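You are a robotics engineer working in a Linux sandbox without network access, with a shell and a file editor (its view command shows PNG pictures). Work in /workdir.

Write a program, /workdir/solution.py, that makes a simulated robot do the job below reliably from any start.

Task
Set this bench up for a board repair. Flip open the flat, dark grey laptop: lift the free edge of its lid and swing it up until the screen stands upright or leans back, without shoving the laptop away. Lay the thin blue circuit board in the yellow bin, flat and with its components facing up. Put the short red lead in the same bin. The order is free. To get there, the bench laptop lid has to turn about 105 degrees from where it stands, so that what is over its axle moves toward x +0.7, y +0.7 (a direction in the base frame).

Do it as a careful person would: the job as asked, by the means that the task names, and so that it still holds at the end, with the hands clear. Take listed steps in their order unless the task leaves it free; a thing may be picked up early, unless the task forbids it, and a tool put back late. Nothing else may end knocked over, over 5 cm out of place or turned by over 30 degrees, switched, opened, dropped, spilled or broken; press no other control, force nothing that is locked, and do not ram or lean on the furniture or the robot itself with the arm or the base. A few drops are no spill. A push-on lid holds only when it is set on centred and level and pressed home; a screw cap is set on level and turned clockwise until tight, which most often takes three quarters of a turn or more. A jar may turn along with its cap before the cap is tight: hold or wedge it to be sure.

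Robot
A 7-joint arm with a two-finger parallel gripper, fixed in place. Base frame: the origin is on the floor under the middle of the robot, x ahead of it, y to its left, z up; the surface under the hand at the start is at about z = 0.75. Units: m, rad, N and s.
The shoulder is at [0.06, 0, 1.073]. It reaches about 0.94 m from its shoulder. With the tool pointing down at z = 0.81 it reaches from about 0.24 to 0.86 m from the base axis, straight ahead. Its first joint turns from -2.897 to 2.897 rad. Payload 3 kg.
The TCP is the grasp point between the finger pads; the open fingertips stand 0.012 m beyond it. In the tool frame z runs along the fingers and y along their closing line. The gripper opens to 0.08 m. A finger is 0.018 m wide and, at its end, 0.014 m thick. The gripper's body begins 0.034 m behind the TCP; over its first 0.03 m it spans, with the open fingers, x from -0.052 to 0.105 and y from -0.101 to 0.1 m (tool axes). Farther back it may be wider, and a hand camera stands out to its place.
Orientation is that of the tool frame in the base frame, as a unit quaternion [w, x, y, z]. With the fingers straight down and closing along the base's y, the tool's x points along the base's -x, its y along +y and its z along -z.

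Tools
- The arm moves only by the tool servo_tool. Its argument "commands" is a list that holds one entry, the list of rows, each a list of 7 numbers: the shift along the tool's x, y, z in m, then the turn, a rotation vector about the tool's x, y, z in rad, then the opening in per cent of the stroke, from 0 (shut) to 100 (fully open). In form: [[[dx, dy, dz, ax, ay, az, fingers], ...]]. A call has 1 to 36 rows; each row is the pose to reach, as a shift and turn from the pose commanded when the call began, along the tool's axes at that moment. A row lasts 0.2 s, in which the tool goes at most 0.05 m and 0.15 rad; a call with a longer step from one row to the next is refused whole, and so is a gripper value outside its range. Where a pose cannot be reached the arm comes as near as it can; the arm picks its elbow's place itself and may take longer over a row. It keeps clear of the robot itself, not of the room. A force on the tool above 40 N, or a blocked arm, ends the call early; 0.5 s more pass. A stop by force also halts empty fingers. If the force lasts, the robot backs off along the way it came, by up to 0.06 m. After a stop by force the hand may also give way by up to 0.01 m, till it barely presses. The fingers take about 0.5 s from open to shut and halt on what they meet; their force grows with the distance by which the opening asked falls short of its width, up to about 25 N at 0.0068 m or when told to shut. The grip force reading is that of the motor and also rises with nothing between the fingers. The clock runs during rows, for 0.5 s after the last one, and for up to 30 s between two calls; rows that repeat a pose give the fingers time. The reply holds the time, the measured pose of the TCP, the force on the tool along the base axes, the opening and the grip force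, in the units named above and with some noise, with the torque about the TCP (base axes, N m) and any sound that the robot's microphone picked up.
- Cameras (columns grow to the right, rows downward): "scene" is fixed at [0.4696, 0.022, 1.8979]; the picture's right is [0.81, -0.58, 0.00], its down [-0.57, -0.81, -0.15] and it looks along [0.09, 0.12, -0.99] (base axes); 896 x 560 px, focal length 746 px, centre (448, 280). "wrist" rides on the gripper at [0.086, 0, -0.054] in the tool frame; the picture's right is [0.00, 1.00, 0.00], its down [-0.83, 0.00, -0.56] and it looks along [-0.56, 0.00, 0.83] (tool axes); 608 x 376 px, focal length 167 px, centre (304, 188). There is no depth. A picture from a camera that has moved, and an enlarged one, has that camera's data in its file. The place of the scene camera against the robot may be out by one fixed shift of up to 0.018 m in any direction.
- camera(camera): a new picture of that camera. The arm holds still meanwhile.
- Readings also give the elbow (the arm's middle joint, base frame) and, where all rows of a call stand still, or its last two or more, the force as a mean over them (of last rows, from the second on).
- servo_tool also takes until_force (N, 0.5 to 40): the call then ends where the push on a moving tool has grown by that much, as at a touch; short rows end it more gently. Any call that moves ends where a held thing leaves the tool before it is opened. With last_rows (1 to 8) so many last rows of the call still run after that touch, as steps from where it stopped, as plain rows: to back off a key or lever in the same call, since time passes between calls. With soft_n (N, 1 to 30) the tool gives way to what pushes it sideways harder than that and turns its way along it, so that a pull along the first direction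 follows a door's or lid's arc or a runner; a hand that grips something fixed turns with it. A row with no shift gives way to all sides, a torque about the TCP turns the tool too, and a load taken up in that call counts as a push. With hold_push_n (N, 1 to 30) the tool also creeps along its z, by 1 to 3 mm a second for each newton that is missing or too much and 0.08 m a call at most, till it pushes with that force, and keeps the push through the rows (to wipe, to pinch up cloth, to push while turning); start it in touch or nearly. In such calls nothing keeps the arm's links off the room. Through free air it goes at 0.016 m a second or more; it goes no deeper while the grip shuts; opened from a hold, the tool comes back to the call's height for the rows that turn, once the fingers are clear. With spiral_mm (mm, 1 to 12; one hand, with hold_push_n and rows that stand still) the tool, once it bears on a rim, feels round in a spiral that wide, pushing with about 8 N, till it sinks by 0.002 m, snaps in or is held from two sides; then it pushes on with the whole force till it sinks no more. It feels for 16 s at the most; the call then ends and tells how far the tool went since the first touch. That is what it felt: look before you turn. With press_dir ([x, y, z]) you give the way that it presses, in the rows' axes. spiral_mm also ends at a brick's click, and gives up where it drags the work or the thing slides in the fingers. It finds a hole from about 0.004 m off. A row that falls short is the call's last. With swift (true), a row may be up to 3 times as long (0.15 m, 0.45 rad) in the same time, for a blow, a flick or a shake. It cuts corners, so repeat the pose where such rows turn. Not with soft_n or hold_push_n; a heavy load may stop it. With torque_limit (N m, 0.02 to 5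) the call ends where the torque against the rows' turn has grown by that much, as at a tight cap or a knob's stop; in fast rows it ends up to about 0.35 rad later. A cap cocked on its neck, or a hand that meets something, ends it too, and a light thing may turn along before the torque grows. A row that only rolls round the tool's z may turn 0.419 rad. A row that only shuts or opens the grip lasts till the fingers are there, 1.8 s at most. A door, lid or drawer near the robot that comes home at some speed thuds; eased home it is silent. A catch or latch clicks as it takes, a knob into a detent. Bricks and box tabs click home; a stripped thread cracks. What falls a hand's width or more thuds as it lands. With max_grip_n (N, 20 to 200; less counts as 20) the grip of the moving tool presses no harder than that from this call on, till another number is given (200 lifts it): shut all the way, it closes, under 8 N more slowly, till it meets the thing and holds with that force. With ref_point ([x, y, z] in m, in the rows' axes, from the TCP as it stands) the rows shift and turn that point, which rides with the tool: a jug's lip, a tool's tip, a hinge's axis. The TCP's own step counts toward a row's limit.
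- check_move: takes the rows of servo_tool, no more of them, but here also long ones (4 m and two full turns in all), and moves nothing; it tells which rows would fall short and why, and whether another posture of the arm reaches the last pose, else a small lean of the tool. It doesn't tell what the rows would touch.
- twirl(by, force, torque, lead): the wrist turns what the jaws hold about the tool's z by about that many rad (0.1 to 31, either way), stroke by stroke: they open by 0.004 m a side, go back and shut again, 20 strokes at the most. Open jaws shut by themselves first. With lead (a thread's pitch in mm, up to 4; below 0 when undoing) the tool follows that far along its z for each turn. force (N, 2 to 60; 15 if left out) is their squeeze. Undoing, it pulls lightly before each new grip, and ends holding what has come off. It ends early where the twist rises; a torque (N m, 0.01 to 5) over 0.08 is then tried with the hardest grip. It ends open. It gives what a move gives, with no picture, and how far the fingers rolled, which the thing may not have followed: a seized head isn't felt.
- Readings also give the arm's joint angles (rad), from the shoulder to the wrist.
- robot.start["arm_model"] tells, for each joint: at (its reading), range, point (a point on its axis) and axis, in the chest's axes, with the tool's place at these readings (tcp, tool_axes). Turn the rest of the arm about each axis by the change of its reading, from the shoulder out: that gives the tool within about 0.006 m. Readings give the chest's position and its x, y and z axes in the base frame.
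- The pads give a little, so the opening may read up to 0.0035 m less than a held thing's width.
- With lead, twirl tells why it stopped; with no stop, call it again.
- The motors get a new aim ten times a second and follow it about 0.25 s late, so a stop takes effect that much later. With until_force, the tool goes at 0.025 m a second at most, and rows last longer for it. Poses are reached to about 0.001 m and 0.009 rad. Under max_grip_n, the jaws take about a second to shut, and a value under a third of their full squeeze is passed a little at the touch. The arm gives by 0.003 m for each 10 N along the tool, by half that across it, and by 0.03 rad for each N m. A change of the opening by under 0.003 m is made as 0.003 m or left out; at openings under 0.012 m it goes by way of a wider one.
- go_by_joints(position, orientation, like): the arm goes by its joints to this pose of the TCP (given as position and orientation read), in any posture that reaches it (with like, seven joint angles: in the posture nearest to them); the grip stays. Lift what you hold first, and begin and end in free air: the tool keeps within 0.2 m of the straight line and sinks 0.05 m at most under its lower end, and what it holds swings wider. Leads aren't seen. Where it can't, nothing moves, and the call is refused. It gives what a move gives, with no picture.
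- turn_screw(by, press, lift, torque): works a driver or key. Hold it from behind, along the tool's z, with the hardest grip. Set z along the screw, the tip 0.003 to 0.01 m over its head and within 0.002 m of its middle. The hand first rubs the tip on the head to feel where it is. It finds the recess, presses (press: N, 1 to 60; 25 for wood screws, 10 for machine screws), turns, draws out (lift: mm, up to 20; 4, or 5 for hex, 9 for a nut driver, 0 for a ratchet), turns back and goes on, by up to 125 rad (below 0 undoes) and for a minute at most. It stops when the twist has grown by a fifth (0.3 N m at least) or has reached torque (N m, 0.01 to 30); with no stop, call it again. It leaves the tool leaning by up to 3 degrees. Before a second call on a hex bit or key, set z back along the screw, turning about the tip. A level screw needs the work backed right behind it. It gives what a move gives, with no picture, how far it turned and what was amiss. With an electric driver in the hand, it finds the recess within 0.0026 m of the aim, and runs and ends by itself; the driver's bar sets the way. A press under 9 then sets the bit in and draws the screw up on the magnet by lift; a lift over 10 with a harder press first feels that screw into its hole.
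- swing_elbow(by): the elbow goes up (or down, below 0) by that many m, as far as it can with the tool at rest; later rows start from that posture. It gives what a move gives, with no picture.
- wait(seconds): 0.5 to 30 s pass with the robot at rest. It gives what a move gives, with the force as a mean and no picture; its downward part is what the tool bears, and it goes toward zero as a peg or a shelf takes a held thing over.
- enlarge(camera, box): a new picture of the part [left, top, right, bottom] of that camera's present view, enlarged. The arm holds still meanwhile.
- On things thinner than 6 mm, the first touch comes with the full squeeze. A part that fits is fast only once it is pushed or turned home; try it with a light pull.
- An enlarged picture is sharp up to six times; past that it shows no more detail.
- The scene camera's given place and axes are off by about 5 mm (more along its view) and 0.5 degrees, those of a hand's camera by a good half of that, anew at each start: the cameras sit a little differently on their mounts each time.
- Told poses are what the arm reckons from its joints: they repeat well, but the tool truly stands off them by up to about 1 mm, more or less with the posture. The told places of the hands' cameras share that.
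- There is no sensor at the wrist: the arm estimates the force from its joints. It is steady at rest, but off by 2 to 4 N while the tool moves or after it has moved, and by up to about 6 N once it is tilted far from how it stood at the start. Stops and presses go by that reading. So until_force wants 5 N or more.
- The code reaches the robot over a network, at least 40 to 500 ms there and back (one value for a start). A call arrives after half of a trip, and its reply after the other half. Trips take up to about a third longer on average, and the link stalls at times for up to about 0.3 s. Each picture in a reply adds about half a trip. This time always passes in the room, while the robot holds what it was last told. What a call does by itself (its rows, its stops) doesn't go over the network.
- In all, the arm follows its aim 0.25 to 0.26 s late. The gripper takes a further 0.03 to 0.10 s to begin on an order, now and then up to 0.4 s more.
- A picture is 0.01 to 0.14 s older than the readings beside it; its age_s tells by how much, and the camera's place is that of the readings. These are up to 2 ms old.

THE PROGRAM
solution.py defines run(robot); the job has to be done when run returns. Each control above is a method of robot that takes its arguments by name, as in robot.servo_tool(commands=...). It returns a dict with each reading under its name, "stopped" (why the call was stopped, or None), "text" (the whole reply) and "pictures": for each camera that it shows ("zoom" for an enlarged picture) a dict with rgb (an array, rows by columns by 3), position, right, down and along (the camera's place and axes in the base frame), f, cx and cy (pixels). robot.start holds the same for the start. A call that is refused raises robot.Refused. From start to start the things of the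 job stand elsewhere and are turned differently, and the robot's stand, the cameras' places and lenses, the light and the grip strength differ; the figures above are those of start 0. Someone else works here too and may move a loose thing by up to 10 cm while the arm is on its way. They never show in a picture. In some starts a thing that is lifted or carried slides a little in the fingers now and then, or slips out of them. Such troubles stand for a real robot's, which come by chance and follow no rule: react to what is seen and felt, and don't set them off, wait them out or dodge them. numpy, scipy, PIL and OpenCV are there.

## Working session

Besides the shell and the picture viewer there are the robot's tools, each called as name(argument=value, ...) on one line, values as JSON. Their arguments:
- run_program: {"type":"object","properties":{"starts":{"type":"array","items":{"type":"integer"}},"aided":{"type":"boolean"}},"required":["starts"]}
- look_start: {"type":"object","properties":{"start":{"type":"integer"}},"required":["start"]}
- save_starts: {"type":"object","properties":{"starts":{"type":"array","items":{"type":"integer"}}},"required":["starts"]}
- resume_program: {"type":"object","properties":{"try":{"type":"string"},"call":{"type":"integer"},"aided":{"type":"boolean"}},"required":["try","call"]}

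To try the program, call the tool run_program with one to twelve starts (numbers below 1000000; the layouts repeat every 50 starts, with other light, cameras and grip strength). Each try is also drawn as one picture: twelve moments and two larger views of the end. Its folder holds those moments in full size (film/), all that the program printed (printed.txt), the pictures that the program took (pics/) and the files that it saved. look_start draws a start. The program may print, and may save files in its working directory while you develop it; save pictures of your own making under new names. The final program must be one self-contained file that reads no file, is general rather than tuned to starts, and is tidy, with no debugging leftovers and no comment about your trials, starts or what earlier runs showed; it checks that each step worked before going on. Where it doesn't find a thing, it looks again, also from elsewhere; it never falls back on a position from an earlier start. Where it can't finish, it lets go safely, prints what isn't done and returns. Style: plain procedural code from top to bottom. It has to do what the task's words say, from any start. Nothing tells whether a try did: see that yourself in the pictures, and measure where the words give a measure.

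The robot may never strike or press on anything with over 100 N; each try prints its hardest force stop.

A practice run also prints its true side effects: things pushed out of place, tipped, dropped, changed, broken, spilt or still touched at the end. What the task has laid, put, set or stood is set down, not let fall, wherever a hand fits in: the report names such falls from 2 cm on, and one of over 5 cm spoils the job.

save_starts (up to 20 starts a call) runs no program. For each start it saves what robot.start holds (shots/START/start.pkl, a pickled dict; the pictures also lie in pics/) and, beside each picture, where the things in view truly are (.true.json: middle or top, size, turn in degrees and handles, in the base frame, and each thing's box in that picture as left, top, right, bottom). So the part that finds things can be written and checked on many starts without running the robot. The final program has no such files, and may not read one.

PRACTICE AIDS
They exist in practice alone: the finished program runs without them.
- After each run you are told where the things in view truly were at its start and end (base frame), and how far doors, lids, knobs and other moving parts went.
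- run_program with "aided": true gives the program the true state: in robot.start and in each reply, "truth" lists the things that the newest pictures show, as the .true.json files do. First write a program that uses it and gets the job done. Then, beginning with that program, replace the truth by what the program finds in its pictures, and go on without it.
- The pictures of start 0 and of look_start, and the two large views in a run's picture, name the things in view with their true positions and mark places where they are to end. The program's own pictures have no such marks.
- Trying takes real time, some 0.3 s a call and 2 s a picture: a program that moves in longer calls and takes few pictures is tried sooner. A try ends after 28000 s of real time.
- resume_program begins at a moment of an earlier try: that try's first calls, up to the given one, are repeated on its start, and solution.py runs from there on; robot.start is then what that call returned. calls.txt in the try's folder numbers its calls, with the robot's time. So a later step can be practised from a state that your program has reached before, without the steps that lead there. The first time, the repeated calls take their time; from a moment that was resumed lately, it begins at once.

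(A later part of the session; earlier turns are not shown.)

```bash
cd /workdir && cat src/4_plan.py && cat src/5_job.py
```

```text
# ---------------------------------------------------------------- planning grasps and set-downs

def grasp_options(name, pose):
    """(cost, fit for the bin, spot, yaw, tilt, roll, opening, width, swing) for each way to take a thing.

    The hand only fits into the bin close to a side wall, with its camera outside of it,
    so a grasp that is fit for the bin is near one end, with the camera beyond that end.
    """
    options = []
    tilts = np.radians([4, -6, 14, -16, 26, -25, 38])
    for yaw, tilt in product((pose[3], pose[3] + np.pi), tilts):
        if name == "board":
            for along, opening in product((0.032, 0.038, 0.02, 0, -0.02, -0.036), (STROKE, 0.076)):
                fit = along > 0.03 and tilt == tilts[0]
                cost = abs(tilt) + 5 * abs(along) + 100 * (STROKE - opening) - fit
                options.append((cost, fit, pose[:3] + along * heading(yaw), yaw, tilt, 0, opening, SIZE[name][1], 0))
            for across in (0, 1):
                spot = to_world(pose, TERMINAL_AT) + 0.0045 * UP
                options.append((0.8 + abs(tilt), False, spot, yaw + (1 - across) * np.pi / 2, tilt, 0,
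                                TERMINAL[across] + 0.014, TERMINAL[across], 0))
        else:
            for along, roll, swing in product((0.04, 0.02, 0, -0.02, -0.04, 0.05, -0.05), (0, -0.15, 0.15, -0.28, 0.28),
                                              (0, -0.35, 0.35, -0.7, 0.7, -1.0, 1.0)):
                fit = along == 0.04 and tilt == tilts[0] and roll == 0 and swing == 0
                cost = abs(tilt) + 5 * abs(along) + 2 * abs(roll) + 1.5 * abs(swing) - fit
                opening = min(STROKE, (0.028 + 0.018 * abs(np.sin(swing))) / np.cos(swing))
                options.append((cost, fit, pose[:3] + along * heading(yaw), yaw + swing, tilt, roll, opening, 0.007, swing))
    return sorted(options, key=lambda option: option[0])


def plan_grasp(name, pose, only_fit=False):
    """The best grasp that is in reach and clear of everything else, or None."""
    boxes = obstacles(but=[name])
    options = [option for option in grasp_options(name, pose) if option[1] or not only_fit]
    ranked = [(option[0] + extra + 0.01 * np.linalg.norm(heading(option[3]) - ARM["frame"][:, 0]), margin, option)
              for option in options for margin, extra in ((0.015, 0), (0.007, 0.3), (0.003, 2.5))]
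    for _, margin, option in sorted(ranked, key=lambda entry: entry[0]):
        _, fit, spot, yaw, tilt, roll, opening, width, swing = option
        frame = tool_frame(yaw, tilt, roll)
        lift = 0.005 * abs(np.sin(tilt)) + (opening / 2 + 0.014) * abs(np.sin(roll))
        if lift > 0.0085:
            continue
        place = spot - 0.008 * frame[:, 2]
        place[2] = spot[2] + lift - TIP * frame[2, 2]
        if (place + ARM["hand"] @ frame.T)[:, 2].min() < BENCH + 0.008:
            continue
        after = np.r_[spot + turn(UP * swing) @ (pose[:3] - spot), pose[3] + swing]
        if swing and clearance(to_world(after, skin(*bounds(name))), boxes) < 0.004:
            continue
        way = [(place + rise * UP, frame) for rise in (0, 0.03, 0.07)]
        if reachable(way, hand_points(opening), boxes, margin):
            load = (to_world(after, skin(*bounds(name))) - place) @ frame
            parts = [(part - place) @ frame for part in solids_at(name, after)]
            return dict(name=name, place=place, frame=frame, opening=opening, width=width, fit=fit,
                        pose=after, load=load, parts=parts, on_bench=spot[2] == pose[2])
    return None


def plan_rest(name, grasp):
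    """The TCP's pose that lays a held thing in the open, where it can be taken for the bin."""
    edge, pose, boxes = WORLD["edge"], grasp["pose"], obstacles(but=[name])
    middle = to_local(edge, WORLD["bin"][:3])[1]
    spots = to_world(edge, list(product(np.arange(0.09, 0.3, 0.03), middle + np.arange(-0.45, 0.45, 0.03), [0])))
    spots = [spot for spot in spots if clearance(spot, boxes) > 0.085]
    spots.sort(key=lambda spot: np.linalg.norm(spot - pose[:3]) - 3 * min(clearance(spot, boxes), 0.13)
               + 2 * max(np.linalg.norm((spot - ARM["point"][0])[:2]), 0.68))
    points = np.vstack([hand_points(grasp["opening"]), grasp["load"]])
    for spot, swing in product(spots, (0, -0.6, 0.6, -1.3, 1.3)):
        place = spot + turn(UP * swing) @ (grasp["place"] - pose[:3])
        frame = turn(UP * swing) @ grasp["frame"]
        rest = np.r_[spot, pose[3] + swing]
        if (reachable([(place, frame), (place + 0.07 * UP, frame)], points, boxes, 0.012)
                and plan_grasp(name, rest, only_fit=True)):
            return place, frame, rest
    raise Setback("there is no free place on the bench")


def bin_walls(slack):
    pose, (low, high) = WORLD["bin"], bounds("bin")
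    low, high, (length, width) = low - [slack, slack, 0], high + [slack, slack, 0], BIN_INSIDE - slack
    return [(pose, low, [high[0], -width, high[2]]), (pose, [low[0], width, 0], high),
            (pose, low, [-length, high[1], BIN_FRONT_WALL]), (pose, [length, low[1], 0], high)]


def plan_set_down(name, opening):
    """Poses that lead over the bin's low front wall and down to the lowest release that fits."""
    pose, load = WORLD["bin"], ARM["load"]
    boxes = bin_walls(0.003) + obstacles(but=["bin", name])
    points = np.vstack([hand_points(opening), load])
    depth = -0.008 if name == "board" else -0.069
    options = []
    for side, tilt, lean, yaw in product((-1, 1), np.radians([12, 14, 16, 18, 20, 24]), np.radians([0, 4, 8, 13]), (0, -0.12, 0.12)):
        frame = tool_frame(pose[3] + side * np.pi / 2 + yaw, tilt, side * lean)
        hang = load @ frame.T
        for along, across, rise in product((0, -0.01, 0.012, -0.022), (0, 0.005, 0.01), np.arange(0.002, 0.03, 0.003)):
            height = rise + hang[:, 2].mean() - hang[:, 2].min()
            place = to_world(pose, [depth + along, side * across, BIN_FLOOR + height]) - hang.mean(0)
            if place[2] > BENCH + 0.03:
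                cost = height + 0.3 * abs(along) + 0.02 * (lean + abs(yaw)) + 0.001 * side
                options.append((cost, height, place, frame, BENCH + BIN_FRONT_WALL + 0.018 - hang[:, 2].min()))
    for _, height, place, frame, over in sorted(options, key=lambda option: option[0]):
        above = np.r_[place[:2], over]
        before = above - (to_local(pose, place)[0] + 0.19) * heading(pose[3])
        way = [(p, frame) for p in (place, (2 * place + above) / 3, (place + 2 * above) / 3, above, (above + before) / 2, before)]
        if reachable(way, points, boxes, 0.003):
            return [(before + 0.02 * UP, frame), (above, frame), (place, frame)], height
    return None, np.inf


def hook_pose(stance, angle, overlap, drop=0.0):
    """The TCP's pose that has the lower finger under a front corner of the lid, reaching in from the side."""
    side, roll, lean = stance
    pitch = np.interp(angle, np.radians([0, 12, 40, 100]), [0, np.radians(12), 0, -lean])
    roll = np.interp(angle, np.radians([12, 60]), [np.radians(43), roll])
    frame = turn([0, pitch, 0]) @ tool_frame(np.pi, 0, -side * roll)
    finger = (skin([-0.009, 0, -0.018], [0.009, 0.014, 0], 0.001) * [1, side, 1]) @ frame.T
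    normal = turn([0, angle, 0]) @ UP
    bulge = (finger[side * finger[:, 1] <= max(overlap, 0) + 1e-6] @ normal).max()
    corner = lid_point(angle, HOOK_RADIUS, side * (SIZE["laptop"][1] / 2 - overlap), -0.001 - bulge - drop)
    laptop = WORLD["laptop"]
    return to_world(laptop, corner - frame @ [0, side * STROKE / 2, TIP]), turn(UP * laptop[3]) @ frame


def plan_stance(start):
    """A side of the laptop, and a roll and a lean of the hand, with which the lid can be swung all the way."""
    boxes, points = obstacles(but=["laptop", "lid"]), hand_points(STROKE)
    for margin, side, roll, lean in product((0.02, 0.005), (-1, 1), np.radians([50, 40, 60]), np.radians([10, 20, 0, 30, 40, 50])):
        way = [hook_pose((side, roll, lean), angle, 0.013) for angle in np.linspace(max(start, 0.15), LID_GOAL, 12)]
        if reachable(way, points, boxes, margin):
            return side, roll, lean
    raise Setback("the lid's corners are out of reach")


# ---------------------------------------------------------------- looking round

def look_at(robot, target, height):
    """Take a picture from as nearly over a place as the arm and the shelf allow."""
    edge, boxes = WORLD["edge"], obstacles()
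    points = np.vstack([hand_points(ARM["opening"]), ARM["load"]])
    depth, side, _ = to_local(edge, target[:3])
    home, frame = to_local(edge, ARM["point"][0])[1], tool_frame(edge[3] + np.pi)
    places = [to_world(edge, [max(depth - back, 0.1), home + share * (side - home), height])
              for back, share in product((0.06, 0.1, 0.16, 0.3), np.linspace(1, 0, 11))]
    for place in sorted(places, key=lambda place: np.linalg.norm(place - target[:3])):
        if reachable([(place, frame)], points, boxes, 0.025):
            travel(robot, place, frame)
            return look(robot)
    raise Setback("there is no place to look from")


def along_bench(*sides):
    """Places on the bench at these distances to the left of the bin."""
    middle = to_local(WORLD["edge"], WORLD["bin"][:3])[1]
    return [to_world(WORLD["edge"], [0.2, middle + side, 0]) for side in sides]


def survey(robot):
    """Find the bench's edge, the bin, the laptop and what else is in the way."""
    picture, shoulder = robot.start["pictures"]["wrist"], ARM["point"][0]
    calibrate(picture)
    picture = develop(picture)
    ahead, height = bearing(ARM["place"] - shoulder), ARM["place"][2]
    for swing in (0, -0.6, 0.6, -1.2, 1.2, None):
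        if locate(picture, "bin", ARM["place"], 0.9):
            find_edge(picture, WORLD["bin"])
        if "edge" in WORLD:
            break
        if swing is None:
            raise Setback("the bench with the yellow bin is not in sight")
        place = np.r_[(shoulder + 0.42 * heading(ahead + swing))[:2], height]
        travel(robot, place, tool_frame(ahead + swing + np.pi))
        picture = look(robot)
    picture = look_at(robot, along_bench(0)[0], 0.3)
    locate(picture, "bin", WORLD["bin"], 0.15)
    find_edge(picture, WORLD["bin"])
    for name in ("laptop", *SMALL_THINGS):
        locate(picture, name, WORLD["bin"], 0.6)
    find_clutter(picture)


def find(robot, name):
    """Look for a small thing where it was last, then in the bin and along the bench."""
    last = [WORLD.pop(name)] if name in WORLD else []
    for target in last + [WORLD["bin"], *along_bench(-0.25, 0, -0.5, 0.3, 0.6)]:
        picture = look_at(robot, target, 0.22)
        if abs(to_local(WORLD["bin"], ARM["place"])[1]) < 0.2:
            locate(picture, "bin", WORLD["bin"], 0.12)
        if locate(picture, name, target, 0.35):
            return
    raise Setback(f"the {name} is not in sight")


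# ---------------------------------------------------------------- the board and the lead

def gap_between(pose, other):
    """How far the ends of a small thing lie from each other in two poses."""
    return np.linalg.norm(pose[:2] - other[:2]) + 0.05 * abs(np.sin(pose[3] - other[3]))


def holding():
    return ARM["held"] is not None and ARM["opening"] > 0.002


def let_go(robot, opening):
    ARM.update(held=None, load=np.zeros((0, 3)))
    set_grip(robot, opening)


def hover_over(robot, name):
    """Bring the open fingers just over a thing, planning anew until it is seen where it was planned."""
    for _ in range(5):
        planned = WORLD[name]
        grasp = plan_grasp(name, planned)
        if grasp is None:
            raise Setback(f"the hand doesn't get at the {name}")
        set_grip(robot, grasp["opening"])
        travel(robot, grasp["place"] + 0.07 * UP, grasp["frame"])
        if not locate(look(robot), name, planned, 0.12):
            raise Setback(f"the {name} is no longer there")
        if gap_between(planned, WORLD[name]) < 0.002:
            move(robot, [(grasp["place"] + 0.02 * UP, grasp["frame"])], 0.02)
            pose, share = settle(look(robot), name, planned, 0.004)
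            if share > 0.45 and gap_between(planned, pose) < 0.005:
                return grasp
            move(robot, [(grasp["place"] + 0.07 * UP, grasp["frame"])])
    raise Setback(f"the {name} is not seen to lie still")


def pick_up(robot, name):
    grasp = hover_over(robot, name)
    place, frame = grasp["place"], grasp["frame"]
    if grasp["on_bench"]:
        move(robot, [(place + 0.005 * UP, frame)], 0.005, until_force=8)
        feel(robot, -0.009 * UP)
        place = ARM["aim"][0] + (-0.0003 if name == "board" else 0.0005) * UP
    move(robot, [(place, frame)], 0.005)
    set_grip(robot, 0)
    if abs(ARM["opening"] - grasp["width"]) > 0.0045:
        let_go(robot, grasp["opening"])
        raise Setback(f"the fingers missed the {name}")
    ARM.update(held=grasp, load=grasp["load"])
    move(robot, [(grasp["place"] + 0.07 * UP, frame)], 0.012)
    check_hold(look(robot))


def check_hold(picture):
    """Follow any slide or droop of the held thing in the fingers; returns how far it has moved."""
    held = ARM["held"]
    if not holding():
        raise Setback(f"the {held['name']} slipped out")
    if not held["fit"]:
        return 0
    pinch = np.array([0, 0, TIP - SIZE[held["name"]][2] / 2])
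    along = (held["load"].mean(0) - pinch) / np.linalg.norm(held["load"].mean(0) - pinch)

    def shifted(points, change):
        return pinch + (points + change[0] * along - pinch) @ turn([0, change[1], 0]).T

    def solids_of(change):
        return [ARM["place"] + shifted(part, change) @ ARM["frame"].T for part in held["parts"]]

    fits = [fit_outline(picture, COLOUR[held["name"]], solids_of, np.array(guess), [0.005, 0.12])
            for guess in product((0.0, -0.012, 0.012), (0.0, 0.35, 0.8))]
    change, share = max(fits, key=lambda fit: fit[1] - 2 * abs(fit[0][0]) - 0.1 * abs(fit[0][1]))
    if share < 0.4:
        held["fit"] = False
        return np.inf
    before, ARM["load"] = ARM["load"], shifted(held["load"], change)
    return np.linalg.norm(ARM["load"] - before, axis=1).max()


def lay_on_bench(robot):
    """Put the held thing down in the open, to take it better."""
    held = ARM["held"]
    place, frame, rest = plan_rest(held["name"], held)
    travel(robot, place + 0.07 * UP, frame)
    move(robot, [(place + 0.005 * UP, frame)], 0.015)
    feel(robot, -0.006 * UP)
    let_go(robot, held["opening"])
    WORLD[held["name"]] = rest
    move(robot, [(place + 0.07 * UP, frame)], 0.02)


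def lay_in_bin(robot):
    """Carry the held thing over the bin's low wall and release it at the floor; False if it isn't held for that."""
    held = ARM["held"]
    name, opening = held["name"], min(STROKE, ARM["opening"] + 0.01)
    for _ in range(5):
        way, height = plan_set_down(name, opening) if held["fit"] else (None, 0)
        if way is None:
            return False
        before, above, low = way
        travel(robot, *before)
        picture = look(robot)
        slid = check_hold(picture)
        pose, share = settle(picture, "bin", WORLD["bin"], 0.006)
        if share < 0.1 or gap_between(pose, WORLD["bin"]) > 0.008:
            known = WORLD["bin"]
            locate(look_at(robot, known, 0.22), "bin", known, 0.15)
            if gap_between(known, WORLD["bin"]) > 0.003:
                continue
            travel(robot, *before)
        if slid < 0.003:
            break
    else:
        return False
    move(robot, [above], 0.02)
    if not servo(robot, [low], 0.005, until_force=7) and np.linalg.norm(ARM["place"] - low[0]) > 0.008:
        raise Setback(ARM["stopped"] or "the arm fell short in the bin")
    let_go(robot, opening)
    del WORLD[name]
    move(robot, [above], 0.015)
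    move(robot, [before])
    return True


def back_off(robot):
    """After a setback, rise clear of whatever the hand is near."""
    if ARM["held"] is not None and not holding():
        WORLD[ARM["held"]["name"]] = np.r_[ARM["place"][:2], BENCH, 0]
        ARM.update(held=None, load=np.zeros((0, 3)))
    rise = BENCH + (0.15 if in_bin(ARM["place"]) else 0.09) - ARM["place"][2]
    if rise > 0:
        servo(robot, [(ARM["aim"][0] + rise * UP, ARM["aim"][1])], 0.015)


def stow(robot, name):
    """One round of work on the board or the lead; True once it is seen lying in the bin."""
    if not holding():
        set_grip(robot, STROKE)
        find(robot, name)
        if in_bin(WORLD[name]):
            return True
        pick_up(robot, name)
    if not lay_in_bin(robot):
        lay_on_bench(robot)
    return False


# ---------------------------------------------------------------- the laptop

def measure_laptop(robot):
    """Note the laptop's pose and its lid's angle."""
    for target in along_bench(0.3, 0.6, -0.3):
        if "laptop" not in WORLD:
            locate(look_at(robot, target, 0.3), "laptop", target, 0.4)
    if "laptop" not in WORLD:
        raise Setback("the laptop is not in sight")
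    for side in (-0.25, 0, 0.25):
        picture = look_at(robot, to_world(WORLD["laptop"], [-0.02, side, 0]), 0.3)
        pose, angle, share = fit_laptop(picture, WORLD["laptop"])
        if angle > 0.03 and share > LEAST_MATCH["laptop"]:
            WORLD.update(laptop=pose, lid=angle)
            return
        if locate(picture, "laptop", WORLD["laptop"], 0.15):
            WORLD["lid"] = 0
            return
    raise Setback("the laptop's lid can't be made out")


def pry_lid(robot, stance):
    """Wedge a fingertip into the crack under the lid and lift the lid a little."""
    WORLD["pries"] = WORLD.get("pries", 0) + 1
    below = HINGE_HEIGHT - 0.001 - LID_GAP_HEIGHT
    place, frame = hook_pose(stance, 0, -0.008, below)
    inward = -stance[0] * heading(WORLD["laptop"][3] + np.pi / 2)
    travel(robot, place + 0.06 * UP, frame)
    if gap_between(settle(look(robot), "laptop", WORLD["laptop"], 0.01)[0], WORLD["laptop"]) > 0.007:
        raise Setback("the laptop is not where it was")
    move(robot, [(place - 0.005 * UP, frame)], 0.015)
    feel(robot, -0.009 * UP)
    error = np.clip(ARM["place"][2] - place[2] + 0.0095, -0.002, 0.002) + (0.001, 0, -0.001)[WORLD["pries"] % 3]
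    move(robot, [(place + error * UP, frame)] * 2)
    if not feel(robot, 0.016 * inward, 0.0006):
        raise Setback("the finger didn't meet the laptop")
    offset = ARM["aim"][0] + 0.0008 * inward - place
    way = [hook_pose(stance, angle, -0.008, below) for angle in np.radians([0, 0.3, 0.8, 1.6, 3, 4.5, 6, 7.5, 9, 10])]
    WORLD["lid"] = np.radians(10)
    move(robot, [(p + offset, f) for p, f in way])
    place, frame = ARM["aim"]
    move(robot, [(place - 0.003 * UP, frame), (place - 0.03 * inward, frame), (place - 0.04 * inward + 0.05 * UP, frame)], 0.02)


def swing_lid(robot, stance):
    """Put a finger well under the raised lid and swing the lid up and back."""
    start = WORLD["lid"]
    overlap = np.clip((HOOK_RADIUS * start - 0.006) / 2, 0.002, 0.013)
    travel(robot, *hook_pose(stance, start, -0.045, -0.005))
    move(robot, [hook_pose(stance, start, -0.01, 0.004 + overlap)], 0.02)
    move(robot, [hook_pose(stance, start, overlap, 0.004)], 0.004, until_force=7)
    goal = LID_GOAL if overlap > 0.007 else np.radians(14)
    WORLD["lid"] = goal
    angles = np.linspace(start, goal, int((goal - start) / 0.045) + 2)
    move(robot, [hook_pose(stance, angle, overlap) for angle in angles])
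    move(robot, [hook_pose(stance, goal, overlap, 0.012), hook_pose(stance, goal, -0.03, 0.04)], 0.015)


def open_laptop(robot):
    """One round of work on the lid; True once it is seen to lean back."""
    set_grip(robot, STROKE)
    measure_laptop(robot)
    if WORLD["lid"] > LID_GOAL - np.radians(7):
        return True
    stance = plan_stance(WORLD["lid"])
    if WORLD["lid"] < 0.03:
        pry_lid(robot, stance)
    else:
        swing_lid(robot, stance)
    return False


# ---------------------------------------------------------------- the job

def persist(robot, rounds, step, *arguments):
    """Repeat a step until it reports that its result stands."""
    for _ in range(rounds):
        try:
            if step(robot, *arguments):
                return True
        except (Setback, robot.Refused) as trouble:
            print(f"Setback: {trouble}")
            back_off(robot)
    return False


def run(robot):
    WORLD.clear()
    load_arm(robot.start)
    survey(robot)
    for name in SMALL_THINGS:
        if not persist(robot, 10, stow, name):
            print(f"Not done: the {name} is not seen lying in the bin.")
    if not persist(robot, 8, open_laptop):
        print("Not done: the laptop is not open.")
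```

```bash
cd /workdir && cat src/9_dev.py && cat vt.py && cat tr.sh && cat tools.py && ls runs 2>/dev/null | tail -30; ls
```

```text
# ---- development logging
import pickle, time
_run = run
np.set_printoptions(precision=4, suppress=True, linewidth=200)
class _Spy:
    def __init__(s, robot): s.r = robot; s.start = robot.start; s.Refused = robot.Refused; s.log = [('start', {}, robot.start)]; s.f = open('trace.txt', 'w')
    def __getattr__(s, n):
        def call(**kw):
            r = getattr(s.r, n)(**kw); s.log.append((n, kw, r))
            import inspect
            who = '<'.join(f.function for f in inspect.stack(0)[1:5])
            line = f"{len(s.log)-1} {n} {who} cpu={time.process_time():.0f}"
            if 'position' in r: line += f" t={r['time_s']} p={r['position']} F={r['contact_force']} op={r['opening']} q={np.round(r['joint angles'],2).tolist()}"
            if 'like' in kw: line += f" dq={np.abs(np.array(kw['like'])-r['joint angles']).max():.2f} dp={np.linalg.norm(np.array(kw['position'])-r['position']):.4f}"
            line += ''.join(f" [{k}: {v}]" for k, v in r.items() if v and (k == 'stopped' or 'reach' in k or 'sound' in k or 'hear' in k))
            print(line, file=s.f, flush=True)
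            if n in ('camera', 'enlarge'): s.truth = r.get('truth')
            return r
        return call
def run(robot):
    global SPY
    SPY = spy = _Spy(robot); spy.truth = robot.start.get('truth')
    try: _run(spy)
    finally:
        for _, _, r in spy.log:
            for p in r['pictures'].values():
                if 'rgb' in p: p['png'] = cv2.imencode('.png', p.pop('rgb'))[1]
        pickle.dump(spy.log, open('log.pkl', 'wb'))

_NAMES={'motor driver board':'board','red spliced lead':'lead','yellow parts bin 901':'bin','bench laptop lid':'laptop'}
def _T():
    W={}
    for t in SPY.truth or []:
        n=_NAMES.get(t['name'])
        if n in('board','lead'): W[n]=np.r_[t['centre'][:2],t['foot_top_z'][0],np.radians(t['yaw'])]; W[n+'_raw']=t
        if n=='bin': W[n]=np.r_[t['top'][:2],BENCH,np.radians(t['yaw']+90)]
        if n=='laptop':
            a=bearing(t['axis'])-np.pi/2; W[n]=np.r_[(np.array(t['pivot'])-0.115*heading(a))[:2],BENCH,a]; W['lid']=np.radians(t['now'])
    return W
def _say(*a): print('   #',*a,file=SPY.f,flush=True)
def _err(n,a):
    b=_T().get(n)
    if b is None: return 'pose %s'%a
    l=to_local(b,a[:3]); return 'err %.1f %.1f %.1f'%(l[0]*1000,l[1]*1000,(np.degrees(a[3]-b[3])+90)%180-90)
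def _wrap(name,show):
    f=globals()[name]
    def g(*a,**k):
        del _fits[:]; t=time.process_time(); r=f(*a,**k); s=show(r,*a,**k)
        if s: _say(name,s,'(%.1fs)'%(time.process_time()-t))
        return r
    globals()[name]=g
_fits=[]; _fo=fit_outline
def fit_outline(*a):
    r=_fo(*a); _fits.append(r); return r
_se=settle
def settle(p,n,pose,doubt):
    import sys
    r=_se(p,n,pose,doubt)
    if sys._getframe(1).f_code.co_name!='locate': _say('settle',n,_err(n,r[0]),'share %.2f gap %.1f'%(r[1],1000*gap_between(pose,r[0])))
    return r
_wrap('locate',lambda r,p,n,*a: f"{n} {r} {_err(n,WORLD[n]) if r else ''} share {max([f[1] for f in _fits],default=0):.2f} z={ARM['place'][2]-BENCH:.2f}")
_wrap('fit_laptop',lambda r,*a: f"{_err('laptop',r[0])} lid {np.degrees(r[1]):.1f}/{np.degrees(_T().get('lid',np.nan)):.1f} share {r[2]:.2f}")
def _hold(r,p):
    t=_T().get(ARM['held']['name']+'_raw'); b=max(_fits,key=lambda fit: fit[1] - 2 * abs(fit[0][0]) - 0.1 * abs(fit[0][1]),default=None)
    return f"moved {r:.4f} fit {b} load centre {ARM['load'].mean(0)} true {t and (t['centre']-ARM['place'])@ARM['frame']} tilt {t and t['tilt']}"
_wrap('check_hold',_hold)
_wrap('plan_grasp',lambda r,n,p,only_fit=False: not only_fit and f"{n} {r and {k:r[k] for k in ('place','opening','fit')}} {r and r['frame'][:,2]}")
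_wrap('plan_set_down',lambda r,*a: f"h={r[1]:.4f} {r[0] and to_local(WORLD['bin'],r[0][2][0])} {r[0] and r[0][2][1][:,2]@turn(UP*WORLD['bin'][3])}")
_wrap('plan_stance',lambda r,*a: f"{r[0]} {np.degrees(r[1:])}")
_wrap('calibrate',lambda r,*a: f"{ARM['lens_shift']} {max(f[1] for f in _fits):.2f}")
_wrap('find_clutter',lambda r,*a: f"edge {WORLD['edge']} {[(l[:2],h[:2]) for _,l,h in WORLD['clutter']]}")
# offline helpers for vision tests
from tools import *
import time
src=''.join(open(f'src/{n}').read() for n in ('1_head.py','2_arm.py','3_see.py','4_plan.py'))
exec(src)
NAMES={'motor driver board':'board','red spliced lead':'lead','yellow parts bin 901':'bin','bench laptop lid':'laptop'}
def tposes(T):
    W={}
    for t in (T.values() if isinstance(T,dict) else T or []):
        n=NAMES.get(t['name'])
        if n in('board','lead'): W[n]=np.r_[t['centre'][:2],t['foot_top_z'][0],np.radians(t['yaw'])]
        if n=='bin': W[n]=np.r_[t['top'][:2],BENCH,np.radians(t['yaw']+90)]
        if n=='laptop':
            a=bearing(t['axis'])-np.pi/2; W[n]=np.r_[(np.array(t['pivot'])-0.115*heading(a))[:2],BENCH,a]; W['lid']=np.radians(t['now'])
    return W
def draw(pic,solids,k=1,im=None,col=(255,0,255)):
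    if im is None: im=cv2.resize(np.ascontiguousarray(pic['rgb']),None,fx=k,fy=k,interpolation=cv2.INTER_CUBIC)
    for s in solids: cv2.polylines(im,[cv2.convexHull((project(pic,s)*k*16-8).astype(np.int32))],True,col,1,cv2.LINE_AA,4)
    return im
def replay(run):
    """yield (idx, kind, raw picture, truth poses) with ARM set as at that time"""
    L=rlog(run); load_arm(L[0][2]); WORLD.clear()
    for i,(n,kw,r) in enumerate(L):
        if 'position' in r: note(r)
        for k,p in r['pictures'].items():
            if k!='scene' and kw.get('camera')!='scene': yield i,k,p,tposes(r.get('truth'))
#!/bin/bash
# compact trace: tr.sh run from to
sed -e 's/ q=\[[^]]*\]//' -e 's/servo_tool servo</s </' -e 's/go_by_joints travel/g /' -e 's/the force on the tool changed by as much.*/FORCE]/' -e 's/ dq=0.0[0-9] dp=0.00[01][0-9]//' -e 's/array//g' -e 's/np.float64//g' -e 's/ cpu=[0-9]*//' -e 's/<persist//' -e 's/<run//g' runs/$1/trace.txt | awk -v a=${2:-0} -v b=${3:-9999} '$1 ~ /^[0-9]+$/ {n=$1} n>=a && n<=b' | cut -c1-230
import pickle, json, numpy as np, cv2
def load(s):
    d=pickle.load(open(f'shots/{s}/start.pkl','rb'))
    T={}
    for c in ('wrist','scene'):
        for t in json.load(open(f'shots/{s}/pics/000_{c}.true.json'))['things']:
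            T[t['name']]=t
    return d,T
def sheet(ims,cols,path,scale=1.0,labels=None):
    out=[]
    for i,im in enumerate(ims):
        im=cv2.resize(np.ascontiguousarray(im),None,fx=scale,fy=scale,interpolation=cv2.INTER_AREA)
        if labels: cv2.putText(im,str(labels[i]),(5,20),0,0.7,(255,0,255),2)
        out.append(im)
    h=max(o.shape[0] for o in out); w=max(o.shape[1] for o in out)
    rows=(len(out)+cols-1)//cols
    S=np.zeros((rows*h,cols*w,3),np.uint8)
    for i,o in enumerate(out):
        S[(i//cols)*h:(i//cols)*h+o.shape[0],(i%cols)*w:(i%cols)*w+o.shape[1]]=o
    cv2.imwrite(path,S[:,:,::-1])
def proj(pic,P):
    d=np.array(P,float)-pic['position']; z=d@pic['along']
    return np.stack([pic['cx']+pic['f']*(d@pic['right'])/z, pic['cy']+pic['f']*(d@pic['down'])/z],-1)
def ray(pic,x,y):
    d=np.array(pic['along'])+(x-pic['cx'])/pic['f']*np.array(pic['right'])+(y-pic['cy'])/pic['f']*np.array(pic['down']); return d/np.linalg.norm(d)
def onz(pic,x,y,z):
    d=ray(pic,x,y); return pic['position']+d*(z-pic['position'][2])/d[2]
def tri(obs):
    A=np.zeros((3,3));b=np.zeros(3)
    for pic,x,y in obs:
        d=ray(pic,x,y);M=np.eye(3)-np.outer(d,d);A+=M;b+=M@pic['position']
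    P=np.linalg.solve(A,b)
    return P,[np.round(proj(pic,P)-[x,y],1) for pic,x,y in obs]
def crop(im,box,k):
    x0,y0,x1,y1=box; o=cv2.resize(np.ascontiguousarray(im[y0:y1,x0:x1]),None,fx=k,fy=k,interpolation=cv2.INTER_CUBIC)
    st=20
    for x in range(-(-x0//st)*st,x1,st):
        cv2.line(o,(int((x-x0)*k),0),(int((x-x0)*k),8),(255,0,0),1); cv2.putText(o,str(x),(int((x-x0)*k)-10,20),0,0.35,(255,0,0),1)
        for y in range(-(-y0//st)*st,y1,st): cv2.circle(o,(int((x-x0)*k),int((y-y0)*k)),1,(255,0,0),-1)
    for y in range(-(-y0//st)*st,y1,st): cv2.putText(o,str(y),(2,int((y-y0)*k)+4),0,0.35,(255,0,0),1)
    return o
np.set_printoptions(precision=4,suppress=True,linewidth=160)
def ortho(pic,o,e1,e2,r1,r2,res):
    a=np.arange(r1[0],r1[1],res); b=np.arange(r2[0],r2[1],res)
    P=o+a[:,None,None]*e1+b[None,:,None]*e2
    xy=proj(pic,P).astype(np.float32)-0.5
    xy[((P-pic['position'])@pic['along'])<0.01]=-10
    return cv2.remap(pic['rgb'],xy[...,0],xy[...,1],cv2.INTER_LINEAR)
def lapframe(T):
    lid=T['bench laptop lid']; c=np.array(lid['centre']); u=np.array(lid['pivot'])-c; u[2]=0
    a=round(np.arctan2(u[1],u[0])/(np.pi/4))*np.pi/4; u=np.array([np.cos(a),np.sin(a),0]); c[2]=0.75
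    return c,u,np.array([-u[1],u[0],0])
def rpic(path):
    p={k:(np.array(v) if isinstance(v,list) else v) for k,v in json.load(open(path[:-4]+'.json')).items()}; p['rgb']=np.ascontiguousarray(cv2.imread(path)[:,:,::-1]); return p
def rlog(run):
    L=pickle.load(open(f'runs/{run}/log.pkl','rb'))
    for n,kw,r in L:
        for p in r['pictures'].values():
            if 'png' in p: p['rgb']=cv2.imdecode(p.pop('png'),1)
    return L
def pics(run):
    return [(i,list(r['pictures'].values())[-1],r.get('truth')) for i,(n,kw,r) in enumerate(rlog(run)) if r['pictures']]
002_start2
003_start19
004_start19
005_start19
006_start19
007_start19
008_start2
008_start6
008_start7
009_start0
009_start1
009_start2
__pycache__
body.py
kin.py
lib0.py
mk.sh
pics
runs
shots
solution.py
src
start0
t1.py
t2.py
t3.py
t4.py
t5.py
t6.py
tools.py
tr.sh
vt.py
```

```bash
cd /workdir && ./tr.sh 009_start0 0 110 | cut -c1-200
```

```text
   # calibrate [ 0.0019 -0.0002 -0.0005] 0.98 (0.3s)
   # locate bin True err 0.6 0.2 -0.2 share 0.99 z=0.39 (1.1s)
1 g <look_at<survey t=4.1 p=[0.5445, 0.1458, 1.0505] F=[-0.1, 0.8, -0.4] op=0.0799 dq=0.12 dp=0.0005
2 camera look<look_at<survey
   # locate bin True err 1.0 0.4 -0.1 share 0.99 z=0.30 (1.1s)
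   # locate laptop True err -0.5 0.2 -0.2 share 0.99 z=0.30 (0.2s)
   # locate board True err -0.6 1.5 -0.9 share 0.75 z=0.30 (0.4s)
   # locate lead True err 2.2 -2.1 -0.7 share 0.99 z=0.30 (0.8s)
   # find_clutter edge [0.4436 0.0493 0.75   0.777 ] [(([ 0.176, -0.78 ]), ([ 0.364, -0.468])), (([0.372, 0.544]), ([0.496, 0.688])), (([0.412, 0.756]), ([0.496, 0.896]))] (0.0s)
3 g <look_at<find<stow t=8.4 p=[0.5177, 0.1168, 0.9701] F=[-0.2, 0.0, -0.1] op=0.0799 dq=0.13 dp=0.0003
4 camera look<look_at<find<stow
   # locate bin True err 0.9 0.5 0.1 share 0.97 z=0.22 (1.1s)
   # locate board True err -0.8 1.5 -0.8 share 0.76 z=0.22 (0.3s)
   # plan_grasp board {'place': ([0.4826, 0.0676, 0.7623]), 'opening': 0.08, 'fit': np.True_} [-0.0304 -0.0628 -0.9976] (0.0s)
5 g <hover_over<pick_up<stow t=11.7 p=[0.4823, 0.0678, 0.8329] F=[-1.0, -0.7, -0.6] op=0.0799
6 camera look<hover_over<pick_up<stow
   # locate board True err -0.8 1.1 -0.6 share 0.82 z=0.08 (0.2s)
7 s <move<hover_over<pick_up t=13.6 p=[0.4832, 0.0675, 0.7826] F=[-0.9, -0.7, 1.6] op=0.0799
8 camera look<hover_over<pick_up<stow
   # settle board err -0.8 0.6 -0.8 share 0.83 gap 0.9
9 s <move<pick_up<stow t=15.6 p=[0.4825, 0.0675, 0.7674] F=[-0.4, -0.4, 1.0] op=0.0799
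10 s <feel<pick_up<stow t=18.1 p=[0.4821, 0.0675, 0.7627] F=[0.4, -0.7, 0.3] op=0.0799 [stopped: stopped in row 9: FORCE]
11 s <move<pick_up<stow t=19.0 p=[0.482, 0.0675, 0.7627] F=[0.4, -0.9, 0.7] op=0.0799
12 s <set_grip<pick_up<stow t=20.6 p=[0.4829, 0.0673, 0.7625] F=[-0.1, -1.4, 1.3] op=0.069
13 s <move<pick_up<stow t=22.6 p=[0.4827, 0.0669, 0.8321] F=[-0.9, -0.6, -1.2] op=0.069
14 camera look<pick_up<stow
   # check_hold moved 0.0008 fit (([0.0006, 0.0066]), (0.8865979381443299)) load centre [-0.0328 -0.      0.0095] true [-0.0332 -0.0009  0.0038] tilt 0 (0.3s)
   # plan_set_down h=0.0148 [-0.008  -0.0296  0.0359] [ 0.     -0.2419 -0.9703] (0.5s)
15 g <lay_in_bin<stow t=26.2 p=[0.5905, 0.1125, 0.8761] F=[-1.5, -1.1, -0.8] op=0.069
16 camera look<lay_in_bin<stow
   # check_hold moved 0.0010 fit (([ 0.0006, -0.006 ]), (0.9175257731958762)) load centre [-0.0327 -0.      0.0091] true [-0.0327 -0.      0.0043] tilt 10 (0.3s)
   # settle bin err 0.7 -0.5 -0.0 share 0.32 gap 1.2
17 s <move<lay_in_bin<stow t=29.8 p=[0.6991, 0.2578, 0.8553] F=[-0.8, -0.8, -0.6] op=0.069
18 s <lay_in_bin<stow t=33.3 p=[0.6993, 0.258, 0.786] F=[-0.9, -0.4, 0.3] op=0.069
19 s <set_grip<let_go<lay_in_bin t=34.9 p=[0.6993, 0.2581, 0.7861] F=[-0.8, -0.3, 0.6] op=0.079
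20 s <move<lay_in_bin<stow t=36.6 p=[0.6989, 0.2581, 0.8561] F=[-0.5, -1.3, -1.2] op=0.079
21 s <move<lay_in_bin<stow t=38.8 p=[0.589, 0.1117, 0.8753] F=[-1.4, 0.4, -0.6] op=0.079
22 s <set_grip<stow t=40.2 p=[0.5895, 0.1121, 0.8756] F=[-1.2, -0.5, -1.1] op=0.079
23 g <look_at<find<stow t=43.1 p=[0.637, 0.2398, 1.0301] F=[0.1, -0.4, 0.2] op=0.079
24 g <look_at<find<stow t=44.3 p=[0.6374, 0.2402, 0.9707] F=[-1.4, 0.0, 0.2] op=0.079
25 camera look<look_at<find<stow
   # locate bin True err 0.8 0.8 -0.6 share 0.99 z=0.22 (1.0s)
   # locate board True err -0.5 -1.0 0.9 share 0.66 z=0.22 (0.3s)
26 g <look_at<find<stow t=48.7 p=[0.8482, -0.0119, 0.9699] F=[0.4, -0.5, -0.3] op=0.079
27 camera look<look_at<find<stow
   # locate lead True err 0.7 -0.9 -0.7 share 0.95 z=0.22 (0.4s)
   # plan_grasp lead {'place': ([ 0.8967, -0.045 ,  0.7697]), 'opening': (0.028), 'fit': False} [ 0.2576 -0.1419 -0.9558] (1.0s)
28 s <set_grip<hover_over<pick_up t=52.2 p=[0.8481, -0.0116, 0.9698] F=[0.4, -0.4, -0.7] op=0.0277
29 g <hover_over<pick_up<stow t=54.0 p=[0.8965, -0.0452, 0.8396] F=[-1.0, 0.5, -0.1] op=0.0277
30 camera look<hover_over<pick_up<stow
   # locate lead True err 0.7 -0.9 -0.6 share 0.86 z=0.09 (0.3s)
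31 s <move<hover_over<pick_up t=56.1 p=[0.897, -0.0447, 0.7905] F=[-1.5, -0.2, 0.7] op=0.0277
32 camera look<hover_over<pick_up<stow
   # settle lead err -0.1 -0.8 -0.5 share 0.72 gap 0.9
33 s <move<pick_up<stow t=58.1 p=[0.8971, -0.0449, 0.7749] F=[0.0, 0.4, -0.2] op=0.0277
34 s <feel<pick_up<stow t=60.7 p=[0.8966, -0.0449, 0.7697] F=[-0.7, -0.7, 1.0] op=0.0277 [stopped: stopped in row 9: FORCE]
35 s <move<pick_up<stow t=61.6 p=[0.8966, -0.0447, 0.7699] F=[-0.9, -0.2, 0.8] op=0.0277
36 s <set_grip<pick_up<stow t=63.2 p=[0.8965, -0.0447, 0.7699] F=[-0.6, -0.1, 0.4] op=0.0
37 s <set_grip<let_go<pick_up t=65.0 p=[0.8966, -0.0447, 0.7699] F=[-0.6, -0.2, 0.4] op=0.028
38 s <back_off t=66.7 p=[0.8966, -0.0452, 0.8406] F=[-0.5, 0.3, -1.4] op=0.028
39 s <set_grip<stow t=68.5 p=[0.8966, -0.0453, 0.8405] F=[-0.5, 0.3, -1.4] op=0.0795
40 g <look_at<find<stow t=70.2 p=[0.8499, -0.0112, 0.9687] F=[0.0, -0.8, -1.2] op=0.0795
41 camera look<look_at<find<stow
   # locate lead True err 0.6 -1.3 -0.5 share 0.96 z=0.22 (0.3s)
   # plan_grasp lead {'place': ([ 0.8977, -0.0462,  0.7697]), 'opening': (0.028), 'fit': False} [ 0.2627 -0.132  -0.9558] (1.0s)
42 s <set_grip<hover_over<pick_up t=73.7 p=[0.8498, -0.0112, 0.9696] F=[0.4, -1.3, -0.3] op=0.028
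43 g <hover_over<pick_up<stow t=75.4 p=[0.8982, -0.0462, 0.8399] F=[-1.6, -1.4, 0.2] op=0.028
44 camera look<hover_over<pick_up<stow
   # locate lead True err 0.5 -0.5 -0.4 share 0.86 z=0.09 (0.3s)
45 s <move<hover_over<pick_up t=77.4 p=[0.8982, -0.0464, 0.7905] F=[-2.2, -1.0, -1.0] op=0.028
46 camera look<hover_over<pick_up<stow
   # settle lead err -0.6 -0.4 -0.5 share 0.73 gap 1.5
47 s <move<pick_up<stow t=79.4 p=[0.8979, -0.0465, 0.7739] F=[0.0, -0.4, 0.5] op=0.028
48 s <feel<pick_up<stow t=82.3 p=[0.8977, -0.0464, 0.7697] F=[-0.7, -1.1, 1.0] op=0.028 [stopped: stopped in row 10: FORCE]
49 s <move<pick_up<stow t=83.3 p=[0.8975, -0.0463, 0.7699] F=[0.3, -0.6, 1.3] op=0.0279
50 s <set_grip<pick_up<stow t=84.8 p=[0.8974, -0.0464, 0.77] F=[-0.3, -0.8, 0.6] op=0.0
51 s <set_grip<let_go<pick_up t=86.4 p=[0.8975, -0.0464, 0.7699] F=[-0.3, -0.8, 0.6] op=0.028
52 s <back_off t=88.2 p=[0.897, -0.0463, 0.8392] F=[-0.8, -1.3, 0.0] op=0.028
53 s <set_grip<stow t=89.9 p=[0.8972, -0.0466, 0.8405] F=[-1.1, -1.4, 0.3] op=0.0797
54 g <look_at<find<stow t=91.6 p=[0.8505, -0.0114, 0.9705] F=[0.6, -0.4, 0.2] op=0.0797
55 camera look<look_at<find<stow
   # locate lead True err 0.0 -1.2 -0.0 share 0.95 z=0.22 (0.4s)
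   # plan_grasp lead {'place': ([ 0.899 , -0.0479,  0.7697]), 'opening': (0.028), 'fit': False} [ 0.2661 -0.1252 -0.9558] (1.0s)
56 s <set_grip<hover_over<pick_up t=95.6 p=[0.8505, -0.0111, 0.97] F=[-0.7, -0.1, -0.2] op=0.0283
57 g <hover_over<pick_up<stow t=97.3 p=[0.8992, -0.0482, 0.8391] F=[-0.2, -0.1, -0.3] op=0.0283
58 camera look<hover_over<pick_up<stow
   # locate lead True err -0.9 -0.6 -0.1 share 0.87 z=0.09 (0.3s)
59 s <move<hover_over<pick_up t=99.4 p=[0.8992, -0.0478, 0.7902] F=[-0.8, -0.2, -0.1] op=0.0283
60 camera look<hover_over<pick_up<stow
   # settle lead err -0.6 -0.6 -0.1 share 0.71 gap 1.0
61 s <move<pick_up<stow t=101.4 p=[0.8995, -0.0479, 0.775] F=[-1.3, -0.3, -0.3] op=0.0283
62 s <feel<pick_up<stow t=104.2 p=[0.8995, -0.0482, 0.7697] F=[-0.6, -0.6, -0.4] op=0.0284 [stopped: stopped in row 10: FORCE]
63 s <move<pick_up<stow t=105.1 p=[0.8996, -0.0482, 0.7697] F=[-0.6, -0.7, -0.4] op=0.0283
64 s <set_grip<pick_up<stow t=106.7 p=[0.8996, -0.0482, 0.7698] F=[-0.7, -0.7, -0.3] op=0.0
65 s <set_grip<let_go<pick_up t=108.2 p=[0.8996, -0.0482, 0.7698] F=[-0.6, -0.7, -0.4] op=0.028
66 s <back_off t=110.0 p=[0.8993, -0.0476, 0.8398] F=[-0.6, -0.6, -0.8] op=0.028
67 s <set_grip<stow t=111.7 p=[0.8995, -0.0477, 0.84] F=[-0.6, -0.5, -0.9] op=0.0795
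68 g <look_at<find<stow t=113.5 p=[0.8514, -0.0115, 0.9699] F=[-0.2, -1.0, -0.3] op=0.0795
69 camera look<look_at<find<stow
   # locate lead True err 0.3 -1.0 -0.1 share 0.95 z=0.22 (0.4s)
   # plan_grasp lead {'place': ([ 0.902 , -0.0505,  0.7697]), 'opening': (0.028), 'fit': False} [ 0.2758 -0.1019 -0.9558] (1.0s)
70 s <set_grip<hover_over<pick_up t=116.9 p=[0.8514, -0.0115, 0.9702] F=[0.6, -0.5, -0.2] op=0.0283
71 g <hover_over<pick_up<stow t=118.7 p=[0.9023, -0.0501, 0.84] F=[-1.0, 0.0, -0.7] op=0.0283
72 camera look<hover_over<pick_up<stow
   # locate lead True err 0.0 -0.4 0.1 share 0.87 z=0.09 (0.3s)
73 s <move<hover_over<pick_up t=120.7 p=[0.9022, -0.0505, 0.7906] F=[-0.5, -1.1, 1.8] op=0.0283
74 camera look<hover_over<pick_up<stow
   # settle lead err -0.4 -0.3 -0.1 share 0.76 gap 1.1
75 s <move<pick_up<stow t=122.8 p=[0.9018, -0.0506, 0.7749] F=[-0.4, -0.4, 1.2] op=0.0283
76 s <feel<pick_up<stow t=125.6 p=[0.9019, -0.0506, 0.7698] F=[-1.2, -0.3, -0.4] op=0.0283 [stopped: stopped in row 10: FORCE]
77 s <move<pick_up<stow t=126.6 p=[0.9018, -0.0506, 0.77] F=[-0.7, -0.3, 0.3] op=0.0283
78 s <set_grip<pick_up<stow t=128.2 p=[0.9018, -0.0506, 0.77] F=[-0.4, -0.5, -0.3] op=0.0
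79 s <set_grip<let_go<pick_up t=129.8 p=[0.9018, -0.0506, 0.77] F=[-0.4, -0.5, -0.4] op=0.028
80 s <back_off t=131.6 p=[0.902, -0.0502, 0.8394] F=[-0.6, -0.8, -1.2] op=0.028
81 s <set_grip<stow t=133.3 p=[0.9022, -0.0501, 0.8399] F=[-0.8, -0.8, -0.8] op=0.0799
82 g <look_at<find<stow t=135.1 p=[0.8509, -0.0119, 0.9699] F=[0.3, -1.2, -0.9] op=0.0799
83 camera look<look_at<find<stow
   # locate lead True err 0.4 -0.9 -0.1 share 0.95 z=0.22 (0.3s)
   # plan_grasp lead {'place': ([ 0.9033, -0.0518,  0.7697]), 'opening': (0.028), 'fit': False} [ 0.2791 -0.0924 -0.9558] (1.0s)
84 s <set_grip<hover_over<pick_up t=138.5 p=[0.851, -0.0114, 0.9702] F=[0.5, -0.6, 0.0] op=0.0279
85 g <hover_over<pick_up<stow t=140.3 p=[0.9034, -0.0523, 0.8403] F=[-1.0, -0.1, -0.7] op=0.0279
86 camera look<hover_over<pick_up<stow
   # locate lead True err 0.2 -0.3 -0.0 share 0.86 z=0.09 (0.3s)
87 s <move<hover_over<pick_up t=142.4 p=[0.9034, -0.0524, 0.7908] F=[-0.2, -1.5, 0.4] op=0.0279
88 camera look<hover_over<pick_up<stow
   # settle lead err 0.2 -0.6 0.0 share 0.73 gap 0.4
89 s <move<pick_up<stow t=144.4 p=[0.9032, -0.0522, 0.7751] F=[-1.9, -0.2, -0.1] op=0.0279
90 s <feel<pick_up<stow t=147.3 p=[0.9036, -0.0516, 0.7697] F=[-1.3, -0.7, -0.3] op=0.0279 [stopped: stopped in row 10: FORCE]
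91 s <move<pick_up<stow t=148.2 p=[0.9033, -0.0516, 0.7699] F=[-0.4, -0.5, 0.6] op=0.0277
92 s <set_grip<pick_up<stow t=149.7 p=[0.9033, -0.0517, 0.7699] F=[-0.8, -0.8, 0.1] op=0.0
93 s <set_grip<let_go<pick_up t=151.3 p=[0.9033, -0.0517, 0.7699] F=[-0.8, -0.7, 0.1] op=0.028
94 s <back_off t=153.2 p=[0.903, -0.0516, 0.8394] F=[-0.3, -1.5, -0.7] op=0.028
95 s <set_grip<stow t=155.0 p=[0.9029, -0.0516, 0.8403] F=[0.1, -0.7, -0.9] op=0.0799
96 g <look_at<find<stow t=156.7 p=[0.851, -0.0107, 0.9703] F=[0.5, -0.8, 0.0] op=0.0799
97 camera look<look_at<find<stow
   # locate lead True err 0.0 -2.2 -0.4 share 0.95 z=0.22 (0.4s)
   # plan_grasp lead {'place': ([ 0.9046, -0.0527,  0.7697]), 'opening': (0.028), 'fit': False} [ 0.2819 -0.0838 -0.9558] (1.1s)
98 s <set_grip<hover_over<pick_up t=160.3 p=[0.8509, -0.011, 0.9701] F=[0.3, 0.0, -0.4] op=0.0284
99 g <hover_over<pick_up<stow t=162.0 p=[0.9042, -0.0528, 0.8407] F=[0.6, 0.0, -0.2] op=0.0284
100 camera look<hover_over<pick_up<stow
   # locate lead True err 0.0 -1.3 -0.2 share 0.86 z=0.09 (0.3s)
101 s <move<hover_over<pick_up t=164.1 p=[0.905, -0.053, 0.7904] F=[-0.7, -0.3, 1.0] op=0.0284
102 camera look<hover_over<pick_up<stow
   # settle lead err 0.4 -0.9 -0.5 share 0.72 gap 1.5
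103 s <move<pick_up<stow t=166.1 p=[0.9043, -0.0529, 0.7748] F=[0.4, -1.0, 0.5] op=0.0284
104 s <feel<pick_up<stow t=168.6 p=[0.9045, -0.0528, 0.7697] F=[-1.6, -1.1, 0.7] op=0.0286 [stopped: stopped in row 9: FORCE]
105 s <move<pick_up<stow t=169.5 p=[0.9044, -0.0527, 0.7696] F=[-0.3, -0.5, 0.2] op=0.0284
106 s <set_grip<pick_up<stow t=171.0 p=[0.9046, -0.0527, 0.7697] F=[-0.3, -0.7, 0.0] op=0.0
107 s <set_grip<let_go<pick_up t=172.6 p=[0.9046, -0.0527, 0.7697] F=[-0.2, -0.7, 0.0] op=0.028
108 s <back_off t=174.3 p=[0.9047, -0.0527, 0.8403] F=[-1.2, -0.5, -1.6] op=0.028
109 s <set_grip<stow t=176.1 p=[0.9048, -0.0527, 0.8406] F=[-1.0, -0.5, -1.0] op=0.0797
110 g <look_at<find<stow t=177.8 p=[0.8515, -0.0124, 0.9701] F=[1.1, -1.0, -0.1] op=0.0797
```

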